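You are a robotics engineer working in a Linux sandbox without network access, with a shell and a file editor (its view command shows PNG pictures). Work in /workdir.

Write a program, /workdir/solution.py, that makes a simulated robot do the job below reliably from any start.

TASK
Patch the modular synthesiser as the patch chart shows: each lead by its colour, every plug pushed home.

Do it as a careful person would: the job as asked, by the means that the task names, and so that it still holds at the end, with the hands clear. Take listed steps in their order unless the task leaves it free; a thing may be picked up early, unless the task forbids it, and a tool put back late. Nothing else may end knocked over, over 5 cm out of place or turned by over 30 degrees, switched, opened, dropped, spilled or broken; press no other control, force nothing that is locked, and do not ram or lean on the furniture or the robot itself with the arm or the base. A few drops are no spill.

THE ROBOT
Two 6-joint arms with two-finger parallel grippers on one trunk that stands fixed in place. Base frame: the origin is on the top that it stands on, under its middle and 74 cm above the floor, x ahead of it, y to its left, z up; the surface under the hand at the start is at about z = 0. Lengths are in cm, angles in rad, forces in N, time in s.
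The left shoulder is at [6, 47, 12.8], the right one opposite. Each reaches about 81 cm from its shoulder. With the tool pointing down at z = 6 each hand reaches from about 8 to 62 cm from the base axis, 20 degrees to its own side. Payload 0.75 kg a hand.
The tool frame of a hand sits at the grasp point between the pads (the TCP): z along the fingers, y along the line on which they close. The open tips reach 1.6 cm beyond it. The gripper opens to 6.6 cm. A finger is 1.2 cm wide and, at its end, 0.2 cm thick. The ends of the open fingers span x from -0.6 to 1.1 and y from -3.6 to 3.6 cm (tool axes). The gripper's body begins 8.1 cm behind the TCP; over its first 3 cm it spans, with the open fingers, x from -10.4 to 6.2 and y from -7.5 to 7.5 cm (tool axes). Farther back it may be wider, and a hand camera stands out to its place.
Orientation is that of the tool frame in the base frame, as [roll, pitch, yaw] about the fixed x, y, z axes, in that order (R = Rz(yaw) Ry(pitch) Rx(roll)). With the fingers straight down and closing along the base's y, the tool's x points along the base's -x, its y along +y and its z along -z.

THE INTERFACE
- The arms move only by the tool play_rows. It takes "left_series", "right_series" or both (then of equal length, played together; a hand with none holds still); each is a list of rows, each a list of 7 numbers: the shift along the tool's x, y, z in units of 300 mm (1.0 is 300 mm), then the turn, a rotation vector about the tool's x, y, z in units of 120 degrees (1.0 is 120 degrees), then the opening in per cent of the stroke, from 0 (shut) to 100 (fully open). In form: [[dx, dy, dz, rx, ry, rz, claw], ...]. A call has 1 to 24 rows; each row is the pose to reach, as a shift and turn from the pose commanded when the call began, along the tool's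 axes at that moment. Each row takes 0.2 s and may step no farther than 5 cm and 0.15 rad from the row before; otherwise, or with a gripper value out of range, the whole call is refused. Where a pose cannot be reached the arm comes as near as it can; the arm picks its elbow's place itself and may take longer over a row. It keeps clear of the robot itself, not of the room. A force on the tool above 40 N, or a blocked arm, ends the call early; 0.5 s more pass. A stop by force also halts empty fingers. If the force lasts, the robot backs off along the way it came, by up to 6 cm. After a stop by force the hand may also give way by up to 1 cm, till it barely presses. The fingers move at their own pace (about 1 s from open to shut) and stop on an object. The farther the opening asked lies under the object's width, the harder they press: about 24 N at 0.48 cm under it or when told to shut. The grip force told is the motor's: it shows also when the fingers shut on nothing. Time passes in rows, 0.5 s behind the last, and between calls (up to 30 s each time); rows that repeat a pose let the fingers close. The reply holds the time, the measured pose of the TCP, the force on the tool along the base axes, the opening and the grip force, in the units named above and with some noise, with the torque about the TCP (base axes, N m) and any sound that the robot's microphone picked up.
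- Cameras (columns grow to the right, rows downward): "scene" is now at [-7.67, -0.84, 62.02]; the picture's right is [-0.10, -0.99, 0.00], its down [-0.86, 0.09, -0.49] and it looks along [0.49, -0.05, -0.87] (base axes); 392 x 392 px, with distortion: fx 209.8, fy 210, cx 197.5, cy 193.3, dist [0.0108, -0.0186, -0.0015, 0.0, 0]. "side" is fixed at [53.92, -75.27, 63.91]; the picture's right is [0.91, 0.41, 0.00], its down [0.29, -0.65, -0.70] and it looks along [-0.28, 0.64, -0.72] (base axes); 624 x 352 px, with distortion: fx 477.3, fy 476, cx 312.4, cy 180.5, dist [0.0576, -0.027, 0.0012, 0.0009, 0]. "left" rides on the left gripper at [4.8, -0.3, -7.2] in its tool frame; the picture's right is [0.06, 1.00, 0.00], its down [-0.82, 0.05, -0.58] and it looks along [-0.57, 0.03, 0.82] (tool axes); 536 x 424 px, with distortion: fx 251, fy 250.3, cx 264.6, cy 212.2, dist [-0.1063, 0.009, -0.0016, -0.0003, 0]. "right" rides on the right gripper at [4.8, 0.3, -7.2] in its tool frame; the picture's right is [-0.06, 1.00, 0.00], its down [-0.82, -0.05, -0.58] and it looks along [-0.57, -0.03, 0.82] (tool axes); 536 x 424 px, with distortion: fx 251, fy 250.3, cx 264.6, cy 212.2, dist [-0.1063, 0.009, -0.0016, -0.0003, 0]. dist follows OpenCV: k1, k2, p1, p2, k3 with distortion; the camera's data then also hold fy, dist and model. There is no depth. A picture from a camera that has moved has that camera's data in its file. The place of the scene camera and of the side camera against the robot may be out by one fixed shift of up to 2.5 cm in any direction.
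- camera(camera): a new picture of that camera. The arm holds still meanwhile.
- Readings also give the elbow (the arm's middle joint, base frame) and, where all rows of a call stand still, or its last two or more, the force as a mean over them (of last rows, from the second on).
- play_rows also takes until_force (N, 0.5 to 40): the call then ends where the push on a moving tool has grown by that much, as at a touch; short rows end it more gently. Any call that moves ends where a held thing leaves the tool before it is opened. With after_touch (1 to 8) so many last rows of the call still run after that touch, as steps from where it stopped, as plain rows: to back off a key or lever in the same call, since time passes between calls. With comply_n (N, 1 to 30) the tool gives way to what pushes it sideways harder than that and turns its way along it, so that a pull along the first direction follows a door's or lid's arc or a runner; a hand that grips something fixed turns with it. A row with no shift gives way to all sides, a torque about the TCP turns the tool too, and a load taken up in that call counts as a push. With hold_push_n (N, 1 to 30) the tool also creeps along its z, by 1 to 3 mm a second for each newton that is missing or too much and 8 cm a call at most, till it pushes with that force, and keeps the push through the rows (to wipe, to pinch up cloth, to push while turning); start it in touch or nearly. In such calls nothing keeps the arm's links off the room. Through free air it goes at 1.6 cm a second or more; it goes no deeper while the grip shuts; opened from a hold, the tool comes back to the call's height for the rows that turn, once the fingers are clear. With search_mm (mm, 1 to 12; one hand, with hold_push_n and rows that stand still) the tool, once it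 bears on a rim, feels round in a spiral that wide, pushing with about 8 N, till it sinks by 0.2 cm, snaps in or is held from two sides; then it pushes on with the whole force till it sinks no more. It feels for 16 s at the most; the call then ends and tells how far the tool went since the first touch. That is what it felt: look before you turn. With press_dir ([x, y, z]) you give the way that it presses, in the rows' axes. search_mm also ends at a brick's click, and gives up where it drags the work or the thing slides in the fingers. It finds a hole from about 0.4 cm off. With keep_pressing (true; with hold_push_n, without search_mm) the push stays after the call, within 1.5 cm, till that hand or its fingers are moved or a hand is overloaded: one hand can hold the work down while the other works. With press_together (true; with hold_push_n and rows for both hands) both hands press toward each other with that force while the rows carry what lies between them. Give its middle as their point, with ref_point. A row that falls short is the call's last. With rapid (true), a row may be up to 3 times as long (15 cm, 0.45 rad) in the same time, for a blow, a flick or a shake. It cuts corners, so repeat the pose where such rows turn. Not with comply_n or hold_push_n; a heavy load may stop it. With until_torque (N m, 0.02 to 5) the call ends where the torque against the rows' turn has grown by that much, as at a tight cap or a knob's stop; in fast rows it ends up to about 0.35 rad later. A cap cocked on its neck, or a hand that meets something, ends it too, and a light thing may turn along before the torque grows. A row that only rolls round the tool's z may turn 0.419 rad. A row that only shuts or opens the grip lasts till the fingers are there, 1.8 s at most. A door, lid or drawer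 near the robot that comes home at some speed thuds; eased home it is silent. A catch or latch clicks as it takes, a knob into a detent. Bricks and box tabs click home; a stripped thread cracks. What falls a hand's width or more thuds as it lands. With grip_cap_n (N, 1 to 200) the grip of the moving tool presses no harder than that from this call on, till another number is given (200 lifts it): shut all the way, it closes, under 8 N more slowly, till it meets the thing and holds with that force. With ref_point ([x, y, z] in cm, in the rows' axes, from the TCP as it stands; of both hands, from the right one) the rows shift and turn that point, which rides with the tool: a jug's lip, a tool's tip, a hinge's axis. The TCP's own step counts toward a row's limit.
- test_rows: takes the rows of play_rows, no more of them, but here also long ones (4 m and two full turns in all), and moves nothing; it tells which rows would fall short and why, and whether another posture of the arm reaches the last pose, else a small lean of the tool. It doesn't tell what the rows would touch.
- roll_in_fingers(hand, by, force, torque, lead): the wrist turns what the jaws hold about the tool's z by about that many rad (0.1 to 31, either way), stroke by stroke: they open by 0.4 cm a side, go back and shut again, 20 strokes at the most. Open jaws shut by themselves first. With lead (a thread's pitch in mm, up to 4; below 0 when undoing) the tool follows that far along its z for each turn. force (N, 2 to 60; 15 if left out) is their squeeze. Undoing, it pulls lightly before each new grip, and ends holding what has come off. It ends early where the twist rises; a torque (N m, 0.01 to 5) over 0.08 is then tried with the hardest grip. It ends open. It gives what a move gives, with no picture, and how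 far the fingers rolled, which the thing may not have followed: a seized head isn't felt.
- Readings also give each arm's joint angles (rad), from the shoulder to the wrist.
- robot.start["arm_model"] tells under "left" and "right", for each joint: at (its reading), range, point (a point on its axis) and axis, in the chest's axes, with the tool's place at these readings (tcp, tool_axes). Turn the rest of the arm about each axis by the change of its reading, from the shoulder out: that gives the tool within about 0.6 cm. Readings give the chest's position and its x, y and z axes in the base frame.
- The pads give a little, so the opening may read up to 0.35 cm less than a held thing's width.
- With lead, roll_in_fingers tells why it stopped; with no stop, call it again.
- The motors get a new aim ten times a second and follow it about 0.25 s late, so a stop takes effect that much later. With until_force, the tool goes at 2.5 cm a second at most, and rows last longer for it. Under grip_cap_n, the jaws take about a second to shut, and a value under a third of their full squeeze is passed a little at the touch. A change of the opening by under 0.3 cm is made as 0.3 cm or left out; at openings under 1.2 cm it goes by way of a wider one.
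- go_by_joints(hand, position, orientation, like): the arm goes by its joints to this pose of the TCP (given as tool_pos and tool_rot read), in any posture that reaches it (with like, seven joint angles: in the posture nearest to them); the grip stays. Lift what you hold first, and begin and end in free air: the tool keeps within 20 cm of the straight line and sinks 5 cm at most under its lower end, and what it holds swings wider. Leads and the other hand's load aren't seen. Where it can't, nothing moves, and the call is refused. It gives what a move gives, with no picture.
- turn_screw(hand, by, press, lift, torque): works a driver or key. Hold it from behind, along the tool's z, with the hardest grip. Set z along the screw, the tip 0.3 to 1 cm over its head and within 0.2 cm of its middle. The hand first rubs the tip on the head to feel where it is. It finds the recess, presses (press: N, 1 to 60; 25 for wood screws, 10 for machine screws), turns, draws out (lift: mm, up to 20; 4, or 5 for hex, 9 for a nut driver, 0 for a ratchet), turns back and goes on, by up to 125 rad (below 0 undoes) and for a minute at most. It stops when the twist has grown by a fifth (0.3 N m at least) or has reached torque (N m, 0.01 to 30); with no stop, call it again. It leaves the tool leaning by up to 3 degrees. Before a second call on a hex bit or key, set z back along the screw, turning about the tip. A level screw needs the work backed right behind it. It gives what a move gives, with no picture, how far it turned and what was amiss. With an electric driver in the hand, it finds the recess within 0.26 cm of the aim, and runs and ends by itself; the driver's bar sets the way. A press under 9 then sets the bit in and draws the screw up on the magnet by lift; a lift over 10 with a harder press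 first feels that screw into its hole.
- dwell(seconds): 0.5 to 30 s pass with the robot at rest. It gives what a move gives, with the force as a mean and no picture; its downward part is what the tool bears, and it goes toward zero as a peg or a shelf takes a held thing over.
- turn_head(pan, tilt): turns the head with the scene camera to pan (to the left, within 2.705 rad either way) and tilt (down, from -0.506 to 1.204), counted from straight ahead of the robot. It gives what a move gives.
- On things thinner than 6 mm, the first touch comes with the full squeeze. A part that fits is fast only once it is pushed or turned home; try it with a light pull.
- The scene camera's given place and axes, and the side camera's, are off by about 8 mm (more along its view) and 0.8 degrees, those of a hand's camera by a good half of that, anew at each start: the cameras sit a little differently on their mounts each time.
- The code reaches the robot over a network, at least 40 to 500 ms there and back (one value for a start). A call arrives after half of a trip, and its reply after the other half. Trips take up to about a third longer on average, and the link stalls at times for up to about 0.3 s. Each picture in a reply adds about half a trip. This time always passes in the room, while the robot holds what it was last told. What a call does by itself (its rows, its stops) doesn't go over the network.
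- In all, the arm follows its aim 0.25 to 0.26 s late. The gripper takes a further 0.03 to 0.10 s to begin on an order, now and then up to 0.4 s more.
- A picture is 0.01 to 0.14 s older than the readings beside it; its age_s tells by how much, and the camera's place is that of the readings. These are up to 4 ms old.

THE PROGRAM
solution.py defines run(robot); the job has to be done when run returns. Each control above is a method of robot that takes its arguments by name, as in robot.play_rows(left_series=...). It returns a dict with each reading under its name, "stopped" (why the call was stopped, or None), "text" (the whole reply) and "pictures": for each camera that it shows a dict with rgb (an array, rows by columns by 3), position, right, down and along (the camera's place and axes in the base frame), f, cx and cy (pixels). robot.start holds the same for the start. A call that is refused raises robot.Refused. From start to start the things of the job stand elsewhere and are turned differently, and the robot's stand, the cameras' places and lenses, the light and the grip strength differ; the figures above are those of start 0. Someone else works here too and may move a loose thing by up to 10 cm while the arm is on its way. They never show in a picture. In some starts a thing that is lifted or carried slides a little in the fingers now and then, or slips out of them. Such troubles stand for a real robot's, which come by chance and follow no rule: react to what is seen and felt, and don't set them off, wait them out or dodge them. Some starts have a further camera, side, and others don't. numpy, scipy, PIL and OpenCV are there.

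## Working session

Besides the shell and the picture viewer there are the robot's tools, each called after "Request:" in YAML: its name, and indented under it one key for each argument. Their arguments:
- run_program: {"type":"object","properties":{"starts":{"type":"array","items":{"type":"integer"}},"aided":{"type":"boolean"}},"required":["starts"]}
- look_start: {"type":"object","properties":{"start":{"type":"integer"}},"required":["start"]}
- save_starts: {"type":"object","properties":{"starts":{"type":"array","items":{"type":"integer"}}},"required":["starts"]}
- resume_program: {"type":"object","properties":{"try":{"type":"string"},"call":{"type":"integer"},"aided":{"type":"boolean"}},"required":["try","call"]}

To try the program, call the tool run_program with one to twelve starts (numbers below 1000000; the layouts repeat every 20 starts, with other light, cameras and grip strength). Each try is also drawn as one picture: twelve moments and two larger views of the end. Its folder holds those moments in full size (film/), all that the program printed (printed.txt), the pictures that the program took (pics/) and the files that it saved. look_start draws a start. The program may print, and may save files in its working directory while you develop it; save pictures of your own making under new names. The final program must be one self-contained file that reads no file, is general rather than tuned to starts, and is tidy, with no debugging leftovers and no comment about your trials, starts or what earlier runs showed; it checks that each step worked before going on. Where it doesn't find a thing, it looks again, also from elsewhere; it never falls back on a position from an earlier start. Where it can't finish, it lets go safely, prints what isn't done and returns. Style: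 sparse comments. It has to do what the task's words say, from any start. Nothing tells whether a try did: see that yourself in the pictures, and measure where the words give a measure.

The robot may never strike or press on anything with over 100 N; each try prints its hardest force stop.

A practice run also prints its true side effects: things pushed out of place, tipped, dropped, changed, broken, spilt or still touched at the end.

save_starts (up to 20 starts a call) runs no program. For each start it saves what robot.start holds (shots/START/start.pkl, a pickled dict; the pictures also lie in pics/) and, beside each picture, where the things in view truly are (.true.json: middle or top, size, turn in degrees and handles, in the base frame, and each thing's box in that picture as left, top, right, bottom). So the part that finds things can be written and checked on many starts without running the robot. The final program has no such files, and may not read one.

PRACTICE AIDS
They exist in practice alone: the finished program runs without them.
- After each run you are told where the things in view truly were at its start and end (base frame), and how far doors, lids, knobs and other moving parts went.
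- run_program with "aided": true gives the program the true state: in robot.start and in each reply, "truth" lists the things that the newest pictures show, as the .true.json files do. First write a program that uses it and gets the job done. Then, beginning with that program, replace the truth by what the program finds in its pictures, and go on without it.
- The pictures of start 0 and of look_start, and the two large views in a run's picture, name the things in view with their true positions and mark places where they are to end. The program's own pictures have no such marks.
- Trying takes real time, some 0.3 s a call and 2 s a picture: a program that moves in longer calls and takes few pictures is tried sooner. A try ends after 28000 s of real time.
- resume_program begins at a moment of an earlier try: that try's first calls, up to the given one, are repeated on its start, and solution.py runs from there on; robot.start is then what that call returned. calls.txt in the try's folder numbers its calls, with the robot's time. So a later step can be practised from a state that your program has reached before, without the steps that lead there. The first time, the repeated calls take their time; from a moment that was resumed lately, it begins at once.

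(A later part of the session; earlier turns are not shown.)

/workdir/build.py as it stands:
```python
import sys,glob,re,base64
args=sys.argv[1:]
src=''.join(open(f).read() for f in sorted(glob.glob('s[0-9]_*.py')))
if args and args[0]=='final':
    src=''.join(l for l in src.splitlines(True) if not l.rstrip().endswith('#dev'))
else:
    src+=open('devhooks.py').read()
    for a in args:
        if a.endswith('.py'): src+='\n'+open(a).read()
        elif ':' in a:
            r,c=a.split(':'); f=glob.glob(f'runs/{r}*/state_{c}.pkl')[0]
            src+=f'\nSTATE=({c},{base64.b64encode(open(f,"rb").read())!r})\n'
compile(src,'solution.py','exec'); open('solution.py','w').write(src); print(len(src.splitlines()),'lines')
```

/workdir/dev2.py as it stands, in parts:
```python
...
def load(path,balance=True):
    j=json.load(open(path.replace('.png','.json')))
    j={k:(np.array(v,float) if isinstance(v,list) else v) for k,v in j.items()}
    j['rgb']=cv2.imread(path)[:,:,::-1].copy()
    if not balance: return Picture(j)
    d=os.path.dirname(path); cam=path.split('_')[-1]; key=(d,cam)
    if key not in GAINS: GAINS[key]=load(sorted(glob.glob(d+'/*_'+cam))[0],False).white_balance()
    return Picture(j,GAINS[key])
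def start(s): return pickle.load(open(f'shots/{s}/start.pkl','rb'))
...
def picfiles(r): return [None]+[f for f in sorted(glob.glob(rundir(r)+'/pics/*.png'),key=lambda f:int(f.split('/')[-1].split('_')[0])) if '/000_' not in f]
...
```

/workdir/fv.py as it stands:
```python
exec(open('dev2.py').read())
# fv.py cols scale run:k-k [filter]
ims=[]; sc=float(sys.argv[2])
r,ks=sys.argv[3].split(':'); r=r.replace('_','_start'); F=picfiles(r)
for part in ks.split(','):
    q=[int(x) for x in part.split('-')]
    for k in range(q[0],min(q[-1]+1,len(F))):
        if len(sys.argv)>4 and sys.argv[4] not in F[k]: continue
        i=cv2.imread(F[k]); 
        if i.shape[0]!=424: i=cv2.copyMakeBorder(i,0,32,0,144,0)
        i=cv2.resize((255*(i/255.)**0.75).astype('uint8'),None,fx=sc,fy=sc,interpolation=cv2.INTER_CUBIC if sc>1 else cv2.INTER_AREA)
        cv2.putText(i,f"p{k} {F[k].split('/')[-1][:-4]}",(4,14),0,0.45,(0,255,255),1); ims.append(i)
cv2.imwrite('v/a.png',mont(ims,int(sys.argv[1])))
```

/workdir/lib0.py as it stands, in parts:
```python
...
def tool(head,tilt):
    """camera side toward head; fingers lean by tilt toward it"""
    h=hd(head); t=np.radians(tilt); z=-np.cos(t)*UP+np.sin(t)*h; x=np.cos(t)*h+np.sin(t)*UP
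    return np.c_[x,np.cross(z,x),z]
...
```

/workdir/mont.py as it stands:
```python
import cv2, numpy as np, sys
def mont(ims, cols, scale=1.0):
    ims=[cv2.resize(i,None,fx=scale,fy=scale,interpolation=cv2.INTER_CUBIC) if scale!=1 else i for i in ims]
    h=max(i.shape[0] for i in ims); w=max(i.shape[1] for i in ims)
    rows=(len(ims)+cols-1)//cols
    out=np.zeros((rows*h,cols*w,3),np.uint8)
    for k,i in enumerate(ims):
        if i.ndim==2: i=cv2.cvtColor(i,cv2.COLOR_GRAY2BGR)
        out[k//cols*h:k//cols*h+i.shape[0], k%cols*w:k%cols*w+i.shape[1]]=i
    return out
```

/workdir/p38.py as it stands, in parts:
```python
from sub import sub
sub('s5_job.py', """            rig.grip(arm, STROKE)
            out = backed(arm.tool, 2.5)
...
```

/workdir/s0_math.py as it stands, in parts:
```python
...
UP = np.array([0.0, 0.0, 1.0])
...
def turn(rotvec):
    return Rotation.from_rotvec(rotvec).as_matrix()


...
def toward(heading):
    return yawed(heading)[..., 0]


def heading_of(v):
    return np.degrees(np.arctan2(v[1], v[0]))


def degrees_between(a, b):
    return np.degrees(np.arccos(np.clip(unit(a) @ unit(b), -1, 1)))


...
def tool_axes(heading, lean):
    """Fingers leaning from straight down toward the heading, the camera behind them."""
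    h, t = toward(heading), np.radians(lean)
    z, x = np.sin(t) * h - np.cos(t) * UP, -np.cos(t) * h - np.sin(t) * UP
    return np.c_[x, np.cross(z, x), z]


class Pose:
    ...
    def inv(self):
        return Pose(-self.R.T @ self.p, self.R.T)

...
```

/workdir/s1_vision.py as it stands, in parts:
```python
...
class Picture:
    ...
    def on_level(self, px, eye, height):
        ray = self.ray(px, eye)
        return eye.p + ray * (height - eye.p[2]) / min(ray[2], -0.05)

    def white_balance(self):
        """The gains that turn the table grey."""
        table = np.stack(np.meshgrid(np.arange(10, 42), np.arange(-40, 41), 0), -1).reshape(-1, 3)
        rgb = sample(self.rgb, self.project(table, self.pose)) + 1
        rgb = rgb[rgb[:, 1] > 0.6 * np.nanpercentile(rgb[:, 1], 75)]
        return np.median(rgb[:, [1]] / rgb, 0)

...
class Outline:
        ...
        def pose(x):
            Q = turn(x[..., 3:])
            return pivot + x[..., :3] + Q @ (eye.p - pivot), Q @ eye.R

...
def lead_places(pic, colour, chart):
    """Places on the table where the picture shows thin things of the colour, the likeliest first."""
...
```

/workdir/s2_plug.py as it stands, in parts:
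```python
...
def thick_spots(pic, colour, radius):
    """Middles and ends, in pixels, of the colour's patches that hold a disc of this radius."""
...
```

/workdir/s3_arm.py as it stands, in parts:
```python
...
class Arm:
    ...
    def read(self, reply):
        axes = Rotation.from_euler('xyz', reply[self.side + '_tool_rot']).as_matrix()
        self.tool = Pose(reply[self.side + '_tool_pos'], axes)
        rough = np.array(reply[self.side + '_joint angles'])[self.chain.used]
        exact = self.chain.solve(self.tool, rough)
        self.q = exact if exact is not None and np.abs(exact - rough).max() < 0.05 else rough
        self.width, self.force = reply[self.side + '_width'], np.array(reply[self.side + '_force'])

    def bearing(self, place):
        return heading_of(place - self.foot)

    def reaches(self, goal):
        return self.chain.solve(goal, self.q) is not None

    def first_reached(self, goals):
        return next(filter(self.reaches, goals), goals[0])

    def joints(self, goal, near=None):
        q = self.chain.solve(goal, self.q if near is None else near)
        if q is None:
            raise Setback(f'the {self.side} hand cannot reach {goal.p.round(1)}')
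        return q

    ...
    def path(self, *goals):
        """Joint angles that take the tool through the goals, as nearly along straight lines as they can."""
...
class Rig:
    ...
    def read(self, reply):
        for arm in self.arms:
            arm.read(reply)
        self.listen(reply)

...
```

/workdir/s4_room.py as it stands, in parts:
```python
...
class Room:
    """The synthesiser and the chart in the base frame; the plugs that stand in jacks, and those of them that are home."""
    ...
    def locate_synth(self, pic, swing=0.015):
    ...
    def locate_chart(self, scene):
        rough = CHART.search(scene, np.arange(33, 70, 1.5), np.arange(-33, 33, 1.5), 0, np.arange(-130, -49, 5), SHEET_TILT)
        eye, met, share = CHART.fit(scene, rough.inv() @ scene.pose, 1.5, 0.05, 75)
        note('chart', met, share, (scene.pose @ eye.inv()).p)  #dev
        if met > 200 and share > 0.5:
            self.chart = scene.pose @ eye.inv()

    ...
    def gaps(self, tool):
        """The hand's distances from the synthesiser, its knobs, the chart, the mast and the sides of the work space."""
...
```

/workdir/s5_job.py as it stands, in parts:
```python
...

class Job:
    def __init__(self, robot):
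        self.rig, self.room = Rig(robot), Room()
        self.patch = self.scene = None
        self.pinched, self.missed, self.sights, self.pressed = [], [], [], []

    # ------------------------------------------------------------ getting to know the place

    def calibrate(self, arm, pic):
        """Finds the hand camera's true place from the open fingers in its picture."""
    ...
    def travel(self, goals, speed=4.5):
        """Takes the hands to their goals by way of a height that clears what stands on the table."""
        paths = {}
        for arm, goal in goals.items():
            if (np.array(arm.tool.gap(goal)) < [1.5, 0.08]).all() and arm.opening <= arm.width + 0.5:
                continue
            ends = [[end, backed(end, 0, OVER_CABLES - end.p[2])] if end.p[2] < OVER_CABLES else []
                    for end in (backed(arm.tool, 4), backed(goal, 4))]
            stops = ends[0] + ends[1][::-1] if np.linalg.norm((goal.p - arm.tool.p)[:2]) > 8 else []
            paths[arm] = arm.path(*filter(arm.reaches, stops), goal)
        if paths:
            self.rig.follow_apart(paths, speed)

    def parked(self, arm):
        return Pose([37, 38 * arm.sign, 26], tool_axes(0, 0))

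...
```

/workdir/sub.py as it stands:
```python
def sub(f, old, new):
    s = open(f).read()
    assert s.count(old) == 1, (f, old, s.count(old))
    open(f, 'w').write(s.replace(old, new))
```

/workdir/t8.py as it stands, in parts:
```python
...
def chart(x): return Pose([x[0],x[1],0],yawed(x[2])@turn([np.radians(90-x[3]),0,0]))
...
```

View /workdir/v/a.png

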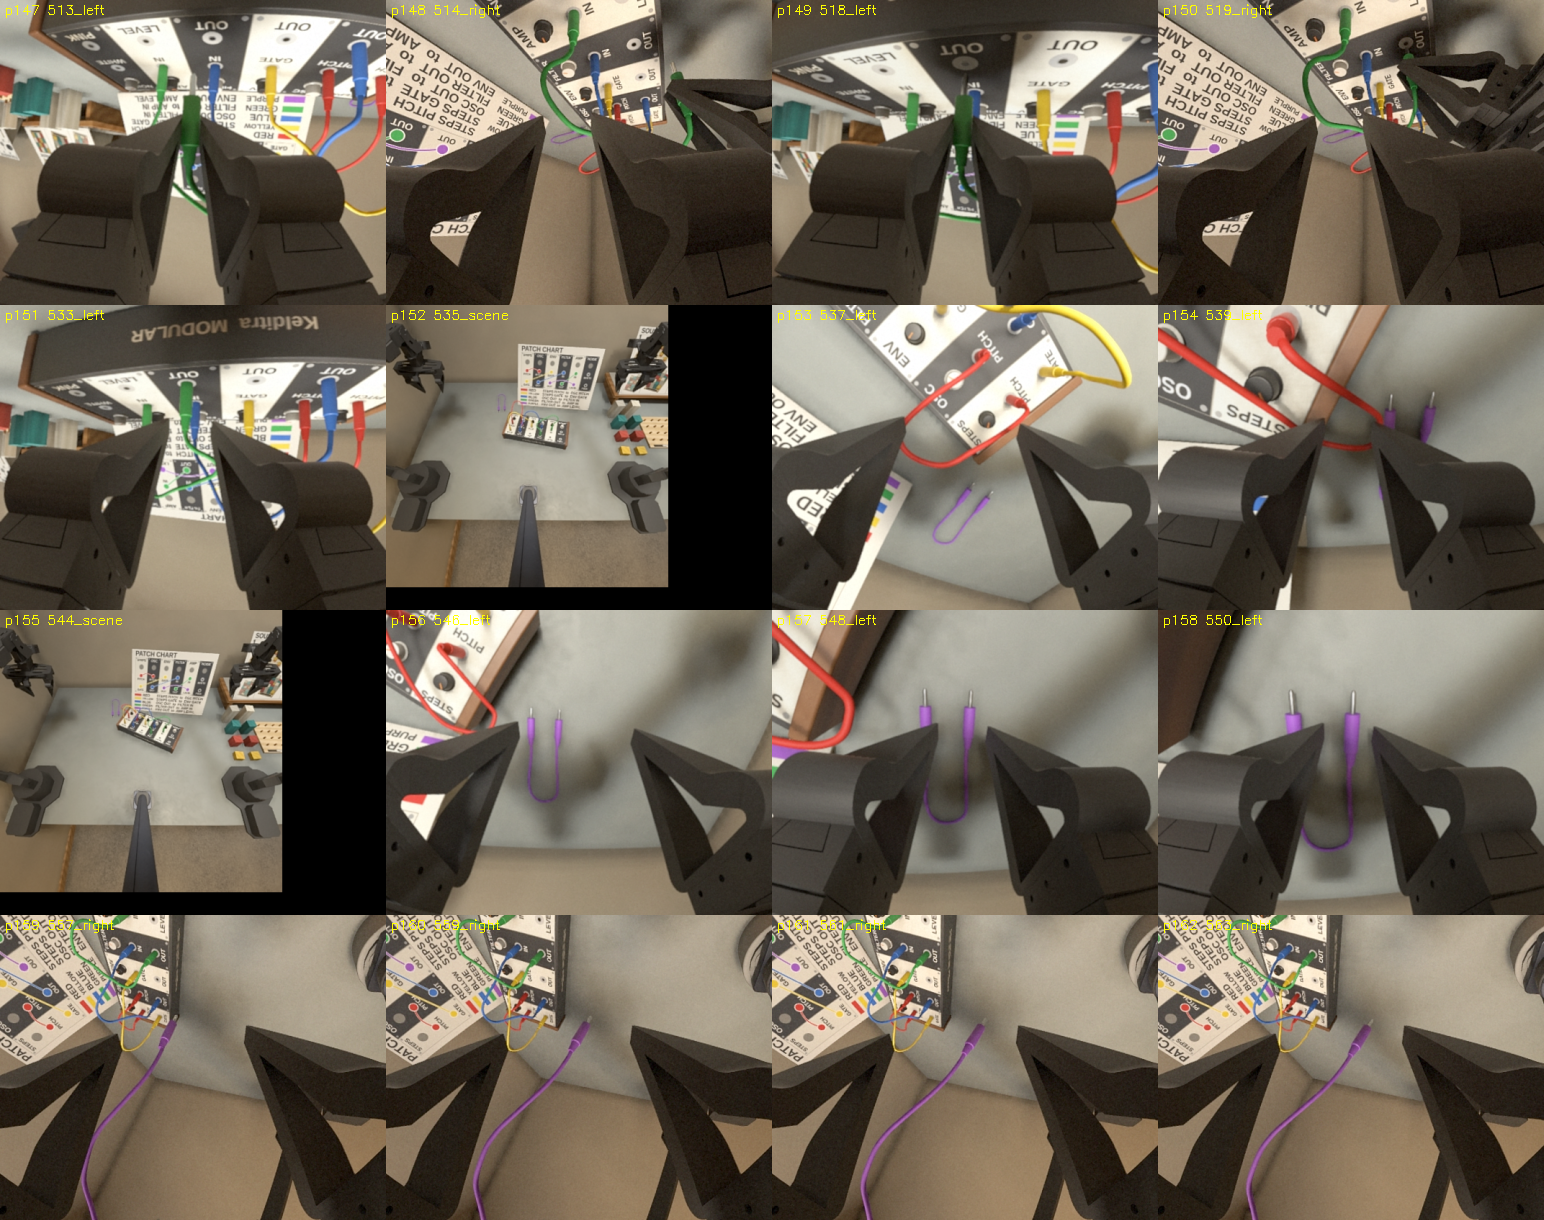

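```bash
cd /workdir && python3 - <<'EOF'
exec(open('dev2.py').read())
F=picfiles('037_start301')
S=start(1); M=Arm(S,'left').mount
for k in (153,154,156,157,158):
    pic=load(F[k]); tool=pic.pose@M.inv()
    print(k,'tool',tool.p.round(1),'head',round(heading_of(-tool.R[:,0])),'z',tool.R[:,2].round(2), 'spots',[pic.on_level(m,pic.pose,0.5).round(1) for m,e in thick_spots(pic,'purple',0.3*251/(pic.pose.p[2]))][:3])
EOF
python3 fv.py 2 1.4 037_301:153-156
```

```text
153 tool [40.   4.2 15.8] head 27 z [-0.24 -0.1  -0.97] spots [array([50.2, 10.7,  0.5]), array([53.2,  0.3,  0.5]), array([50. , 13.9,  0.5])]
154 tool [47.8 10.4  7.4] head -7 z [-0.02 -0.03 -1.  ] spots [array([49.4, 16.7,  0.5]), array([48.9, 13.5,  0.5])]
156 tool [46.8 17.8 16.3] head 1 z [-0.25  0.02 -0.97] spots [array([48.7, 12.4,  0.5]), array([48.6, 16. ,  0.5]), array([50.9, -2.2,  0.5])]
157 tool [49.2 16.5  7.3] head -1 z [-0.18  0.01 -0.98] spots [array([49.2, 17.2,  0.5]), array([52.1, -0.8,  0.5]), array([48.6, 13.6,  0.5])]
158 tool [49.4 17.4  3.5] head -1 z [-0.18  0.01 -0.98] spots [array([49.2, 17.6,  0.5]), array([48.5, 14.1,  0.5])]
```

View /workdir/v/a.png

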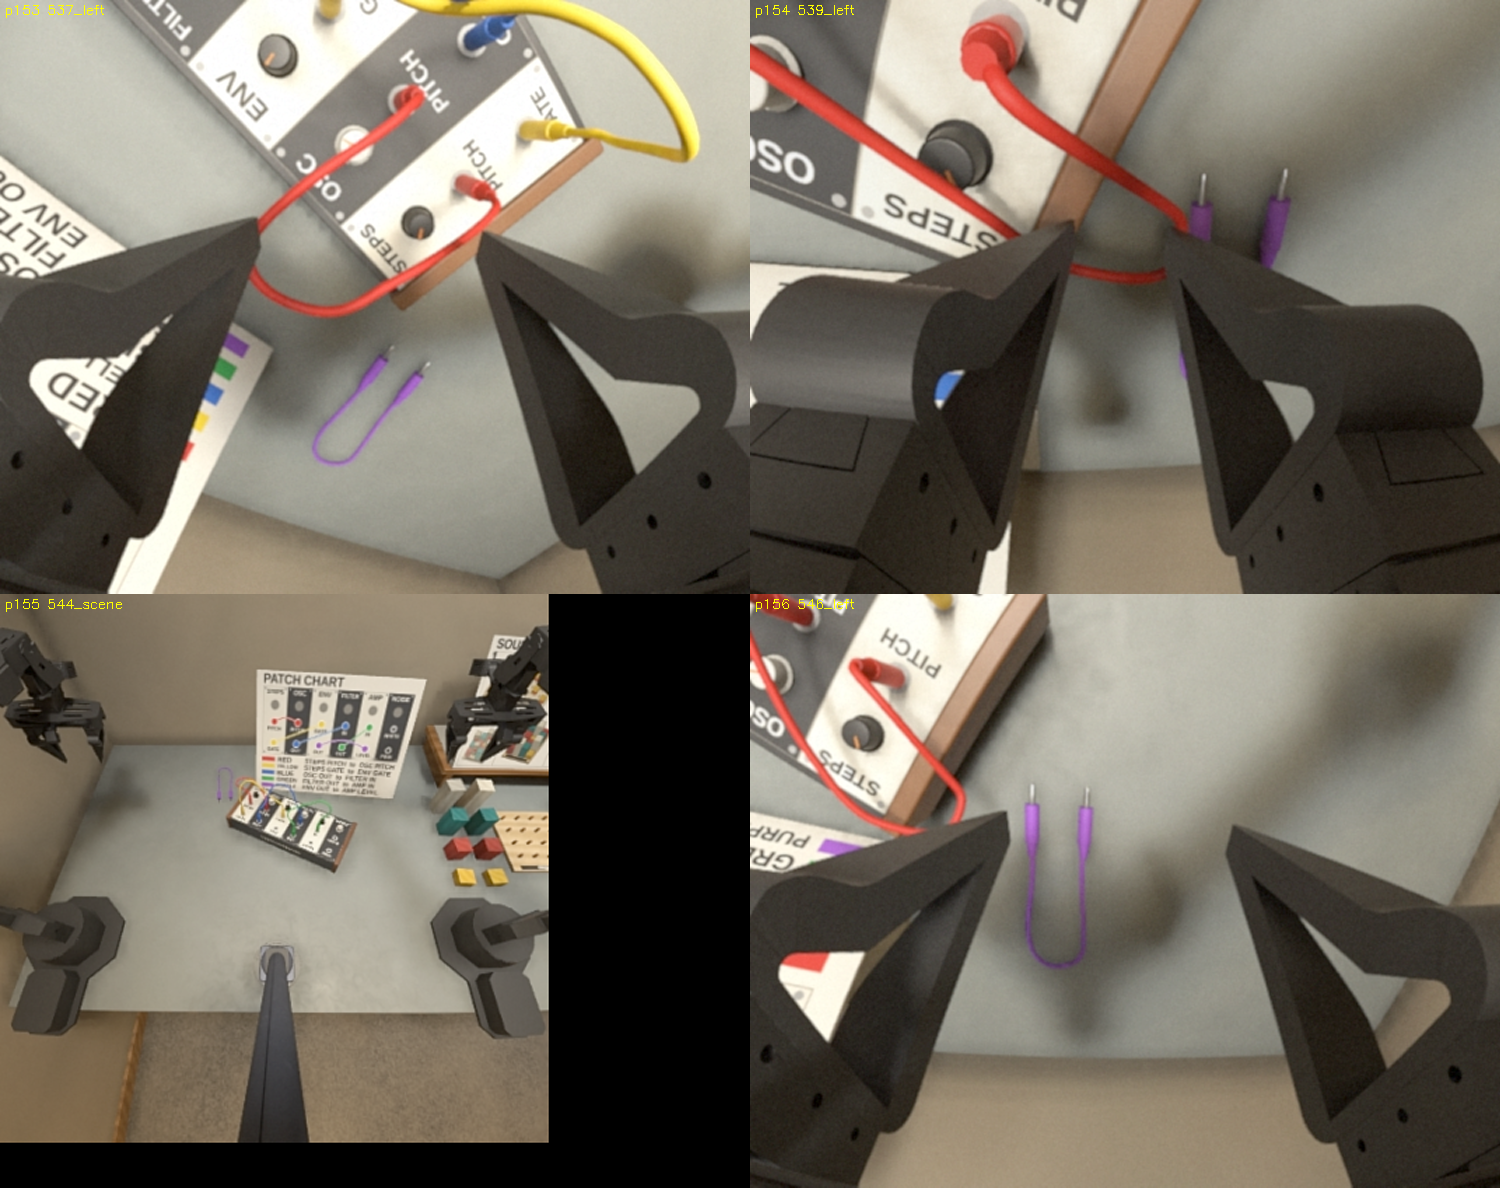

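```bash
cd /workdir && python3 - <<'EOF'
exec(open('dev2.py').read())
F=picfiles('037_start301')
for k,px in ((153,(465/1.4,183/1.4)),(154,(250/1.4,42/1.4)),(156,(145/1.4,(677-594)/1.4))):
    pic=load(F[k]); print(k,'red (0,0) jack at',pic.on_level(np.array(px),pic.pose,5).round(1),'camera',pic.pose.p.round(1))
S=start(1)
for k in (152,155):
    pic=load(F[k]); r=Room(); r.plugs={1:1}
    def note(*a): print(*a)
    print(k, r.locate_synth(pic) and (r.synth.p, heading_of(r.synth.R[:,0])))
    r.locate_chart(pic); g=pic.white_balance(); pic=Picture(pic.data,g); print(r.chart.p, lead_places(pic,'purple',r.chart))
EOF
```

```text
153 red (0,0) jack at [35.5  7.7  5. ] camera [37.8  2.6 24. ]
154 red (0,0) jack at [42.3  7.8  5. ] camera [43.2 10.9 14.7]
156 red (0,0) jack at [40.4  6.2  5. ] camera [44.  17.3 24.4]
synth 212 0.8983050847457628 [31.356 -3.61   4.289]
152 (array([31.356, -3.61 ,  5.   ]), np.float64(-101.71367492068237))
chart 472 0.9402390438247012 [ 49.452 -13.76   -0.503]
[ 49.452 -13.76   -0.503] [array([37.333,  4.   ,  0.5  ]), array([48. , 17. ,  0.5])]
synth 172 0.8431372549019608 [35.37  -3.219  4.385]
155 (array([35.37 , -3.219,  5.   ]), np.float64(-115.53979535901294))
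chart 466 0.9357429718875502 [ 49.402 -13.762  -0.47 ]
[ 49.402 -13.762  -0.47 ] [array([48.   , 16.667,  0.5  ]), array([44.333,  4.   ,  0.5  ])]
```

```bash
cd /workdir && python3 - <<'EOF'
exec(open('dev2.py').read())
S=start(1); arm=Arm(S,'left')
for lean in (0,10,20):
  for z in (7.4,11.4,13,15,17,19,22):
    print(lean,z,[int(arm.reaches(Pose([x,10.7,z],tool_axes(-7,lean)))) for x in (44,46,48,50,50.6,52,54)])
EOF
sed -n 1,5p t18.py
```

```text
0 7.4 [1, 1, 1, 1, 1, 1, 0]
0 11.4 [1, 1, 1, 1, 1, 0, 0]
0 13 [1, 1, 1, 1, 0, 0, 0]
0 15 [1, 1, 1, 0, 0, 0, 0]
0 17 [1, 1, 1, 0, 0, 0, 0]
0 19 [1, 1, 0, 0, 0, 0, 0]
0 22 [1, 0, 0, 0, 0, 0, 0]
10 7.4 [1, 1, 1, 1, 1, 1, 1]
10 11.4 [1, 1, 1, 1, 1, 1, 1]
10 13 [1, 1, 1, 1, 1, 1, 0]
10 15 [1, 1, 1, 1, 1, 1, 0]
10 17 [1, 1, 1, 1, 1, 0, 0]
10 19 [1, 1, 1, 1, 1, 0, 0]
10 22 [1, 1, 1, 0, 0, 0, 0]
20 7.4 [1, 1, 1, 1, 1, 1, 1]
20 11.4 [1, 1, 1, 1, 1, 1, 1]
20 13 [1, 1, 1, 1, 1, 1, 1]
20 15 [1, 1, 1, 1, 1, 1, 1]
20 17 [1, 1, 1, 1, 1, 1, 1]
20 19 [1, 1, 1, 1, 1, 1, 1]
20 22 [1, 1, 1, 1, 1, 1, 0]
exec(open('dev2.py').read())
r=sys.argv[1]; last={}
for e in runlog(r):
    if 'truth' in e:
        for t in e['truth']:
```

```bash
cd /workdir && cat > p39.py <<'EOF'
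from sub import sub
sub('s5_job.py', """class Job:
""", """def leaned(arm, tool):
    \"\"\"The pose with the fingers leaning outward or inward by as much as the arm needs to reach it.\"\"\"
    across = np.cross(toward(arm.bearing(tool.p)), UP)
    return arm.first_reached([Pose(tool.p, turn(angle * across) @ tool.R) for angle in (0, 0.2, -0.2, 0.4, -0.4, 0.6)])


class Job:
""")
sub('s5_job.py', """            stops = ends[0] + ends[1][::-1] if np.linalg.norm((goal.p - arm.tool.p)[:2]) > 8 else []
            paths[arm] = arm.path(*filter(arm.reaches, stops), goal)
""", """            stops = ends[0] + ends[1][::-1] if np.linalg.norm((goal.p - arm.tool.p)[:2]) > 3 else []
            paths[arm] = arm.path(*filter(arm.reaches, [leaned(arm, stop) for stop in stops]), goal)
""")
EOF
python3 p39.py && cat dev2.py | head -40 && cat > t46.py <<'EOF'
exec(open('dev2.py').read())
import pickle
S=start(1)
class R: start=S
job=Job(R)
room=job.room
F=picfiles('037_start301'); pic=load(F[152]); room.locate_synth(pic); room.locate_chart(pic)
got={}
job.rig.follow_apart=lambda paths,speed: got.update(paths)
def show(arm,a,b):
    arm.q=arm.joints(a); arm.tool=a; got.clear(); job.travel({arm:b})
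    for q in got[arm]:
        t=arm.chain.pose(q); print('  ',t.p.round(1),'lean',round(degrees_between(t.R[:,2],-UP)),'gaps',room.gaps(t).round(1))
arm=job.rig.left
show(arm,Pose([40,4.2,15.8],tool_axes(27,-15)),Pose([50.6,10.7,7.4],tool_axes(-7,0)))
print()
show(arm,Pose([50.6,10.7,7.4],tool_axes(-7,0)),job.parked(arm))
EOF
python3 t46.py
```

```text
import json,pickle,glob,time,sys,os
from mont import mont
for _f in sorted(glob.glob('s[0-9]_*.py')): exec(compile(open(_f).read(),_f,'exec'))
np.set_printoptions(precision=3,suppress=True,linewidth=200)
GAINS={}
def load(path,balance=True):
    j=json.load(open(path.replace('.png','.json')))
    j={k:(np.array(v,float) if isinstance(v,list) else v) for k,v in j.items()}
    j['rgb']=cv2.imread(path)[:,:,::-1].copy()
    if not balance: return Picture(j)
    d=os.path.dirname(path); cam=path.split('_')[-1]; key=(d,cam)
    if key not in GAINS: GAINS[key]=load(sorted(glob.glob(d+'/*_'+cam))[0],False).white_balance()
    return Picture(j,GAINS[key])
def start(s): return pickle.load(open(f'shots/{s}/start.pkl','rb'))
def truth(s):
    th={}
    for f in sorted(glob.glob(f'shots/{s}/pics/*.true.json')):
        for t in json.load(open(f))['things']: th[(t['name'],tuple(t['centre']))]=t
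    return list(th.values())
def toolpose(o,n): return Pose(o[n+'_tool_pos'],Rotation.from_euler('xyz',o[n+'_tool_rot']).as_matrix())
def canvas(pic,sc=1.5,gamma=.75):
    im=cv2.resize(pic.data['rgb'][:,:,::-1],None,fx=sc,fy=sc,interpolation=cv2.INTER_CUBIC); return (255*(im/255.)**gamma).astype('uint8')
def dots(im,px,sc,c=(0,255,0),r=1):
    for x in np.reshape(px,(-1,2)): cv2.circle(im,tuple(int(v) for v in np.clip(((x+.5)*sc-.5)*8,-9e4,9e4).round()),int(r*8),c,-1,cv2.LINE_AA,3)
def rundir(r): return sorted(glob.glob('runs/*'),key=os.path.getmtime)[-1] if r=='last' else sorted(glob.glob(f'runs/{r}*'))[0]
def picfiles(r): return [None]+[f for f in sorted(glob.glob(rundir(r)+'/pics/*.png'),key=lambda f:int(f.split('/')[-1].split('_')[0])) if '/000_' not in f]
def runlog(r): return pickle.load(open(rundir(r)+'/log.pkl','rb'))
def runpic(r,k):
    pic=load(picfiles(r)[k])
    for e in runlog(r):
        if e.get('pic')==k and 'look' in e: pic.pose,pic.tool,pic.truth=Pose(*e['eye']),Pose(*e['tool']),e['truth']
    return picTraceback (most recent call last):
  File "/workdir/t46.py", line 7, in <module>
    F=picfiles('037_start301'); pic=load(F[152]); room.locate_synth(pic); room.locate_chart(pic)
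                                                  ~~~~~~~~~~~~~~~~~^^^^^
  File "s4_room.py", line 45, in locate_synth
    note('synth', met, share, (pic.pose @ eye.inv()).p)  #dev
    ^^^^
NameError: name 'note' is not defined. Did you mean: 'None'?
```

```bash
cd /workdir && sed -i 's/^import pickle$/def note(*a): pass/' t46.py && python3 t46.py
```

```text
   [40.   4.2 15.8] lean 15 gaps [ 9.8  7.9 11.  34.3 41.7]
   [40.3  4.4 17.1] lean 15 gaps [11.   9.1 11.8 34.9 41.2]
   [40.6  4.5 18.4] lean 15 gaps [12.2 10.4 12.7 35.5 40.7]
   [40.9  4.7 19.7] lean 17 gaps [13.3 11.6 13.6 36.  40.2]
   [40.9  4.7 20.8] lean 17 gaps [14.5 12.8 14.2 36.3 40.2]
   [40.9  4.7 22. ] lean 17 gaps [15.7 13.9 14.8 36.4 40.2]
   [42.9  5.9 22. ] lean 16 gaps [15.7 14.2 14.3 37.8 38.9]
   [44.8  7.1 22. ] lean 16 gaps [15.8 14.6 13.9 39.4 37.8]
   [46.7  8.3 22. ] lean 17 gaps [16.  15.4 13.7 40.9 36.7]
   [48.7  9.5 22. ] lean 20 gaps [16.6 16.6 12.7 42.1 35.8]
   [50.6 10.7 22. ] lean 23 gaps [17.7 18.1 11.4 43.2 34.6]
   [50.6 10.7 19.3] lean 16 gaps [15.4 16.1 10.  42.8 35.1]
   [50.6 10.7 16.7] lean 10 gaps [13.2 14.2  8.  42.5 35.6]
   [50.6 10.7 14. ] lean 5 gaps [11.2 12.6  5.4 42.2 36.1]
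   [50.6 10.7 11.4] lean 0 gaps [ 9.5 11.5  3.  42.  33.5]
   [50.6 10.7  9.4] lean 0 gaps [ 8.5 11.   2.  41.6 32.5]
   [50.6 10.7  7.4] lean 0 gaps [ 7.9 10.3  1.3 41.2 32.4]

   [50.6 10.7  7.4] lean 0 gaps [ 7.9 10.3  1.3 41.2 32.4]
   [50.6 10.7  9.4] lean 0 gaps [ 8.5 11.   2.  41.6 32.5]
   [50.6 10.7 11.4] lean 0 gaps [ 9.5 11.5  3.  42.  33.5]
   [50.6 10.7 14. ] lean 5 gaps [11.2 12.6  5.4 42.2 36.1]
   [50.6 10.7 16.7] lean 10 gaps [13.2 14.2  8.  42.5 35.6]
   [50.6 10.7 19.4] lean 16 gaps [15.4 16.1 10.  42.8 35.1]
   [50.6 10.7 22. ] lean 23 gaps [17.7 18.1 11.4 43.2 34.6]
   [49.4 13.2 22.4] lean 20 gaps [17.7 17.8 13.3 43.1 32.3]
   [48.1 15.7 22.7] lean 17 gaps [17.8 17.9 15.5 43.2 30.1]
   [46.9 18.1 23.1] lean 15 gaps [18.4 18.5 17.8 43.2 27.8]
   [45.7 20.6 23.5] lean 12 gaps [19.3 19.4 20.3 43.3 25.6]
   [44.4 23.1 23.8] lean 10 gaps [20.6 20.7 22.4 43.3 23.3]
   [43.2 25.6 24.2] lean 8 gaps [22.1 22.3 24.5 43.4 21. ]
   [41.9 28.1 24.5] lean 6 gaps [23.7 24.1 26.8 43.6 18.7]
   [40.7 30.6 24.9] lean 4 gaps [25.4 26.  29.2 43.9 16.4]
   [39.5 33.  25.3] lean 3 gaps [27.2 28.1 31.4 44.5 14.1]
   [38.2 35.5 25.6] lean 1 gaps [29.  30.2 33.7 45.2 11.8]
   [37. 38. 26.] lean 0 gaps [30.9 32.4 36.  46.   9.5]
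```

```bash
cd /workdir && python3 build.py final && diff old/final_b.py solution.py
```

```text
1631 lines
831a832,837
> def leaned(arm, tool):
>     """The pose with the fingers leaning outward or inward by as much as the arm needs to reach it."""
>     across = np.cross(toward(arm.bearing(tool.p)), UP)
>     return arm.first_reached([Pose(tool.p, turn(angle * across) @ tool.R) for angle in (0, 0.2, -0.2, 0.4, -0.4, 0.6)])
> 
> 
895,896c901,902
<             stops = ends[0] + ends[1][::-1] if np.linalg.norm((goal.p - arm.tool.p)[:2]) > 8 else []
<             paths[arm] = arm.path(*filter(arm.reaches, stops), goal)
---
>             stops = ends[0] + ends[1][::-1] if np.linalg.norm((goal.p - arm.tool.p)[:2]) > 3 else []
>             paths[arm] = arm.path(*filter(arm.reaches, [leaned(arm, stop) for stop in stops]), goal)
```

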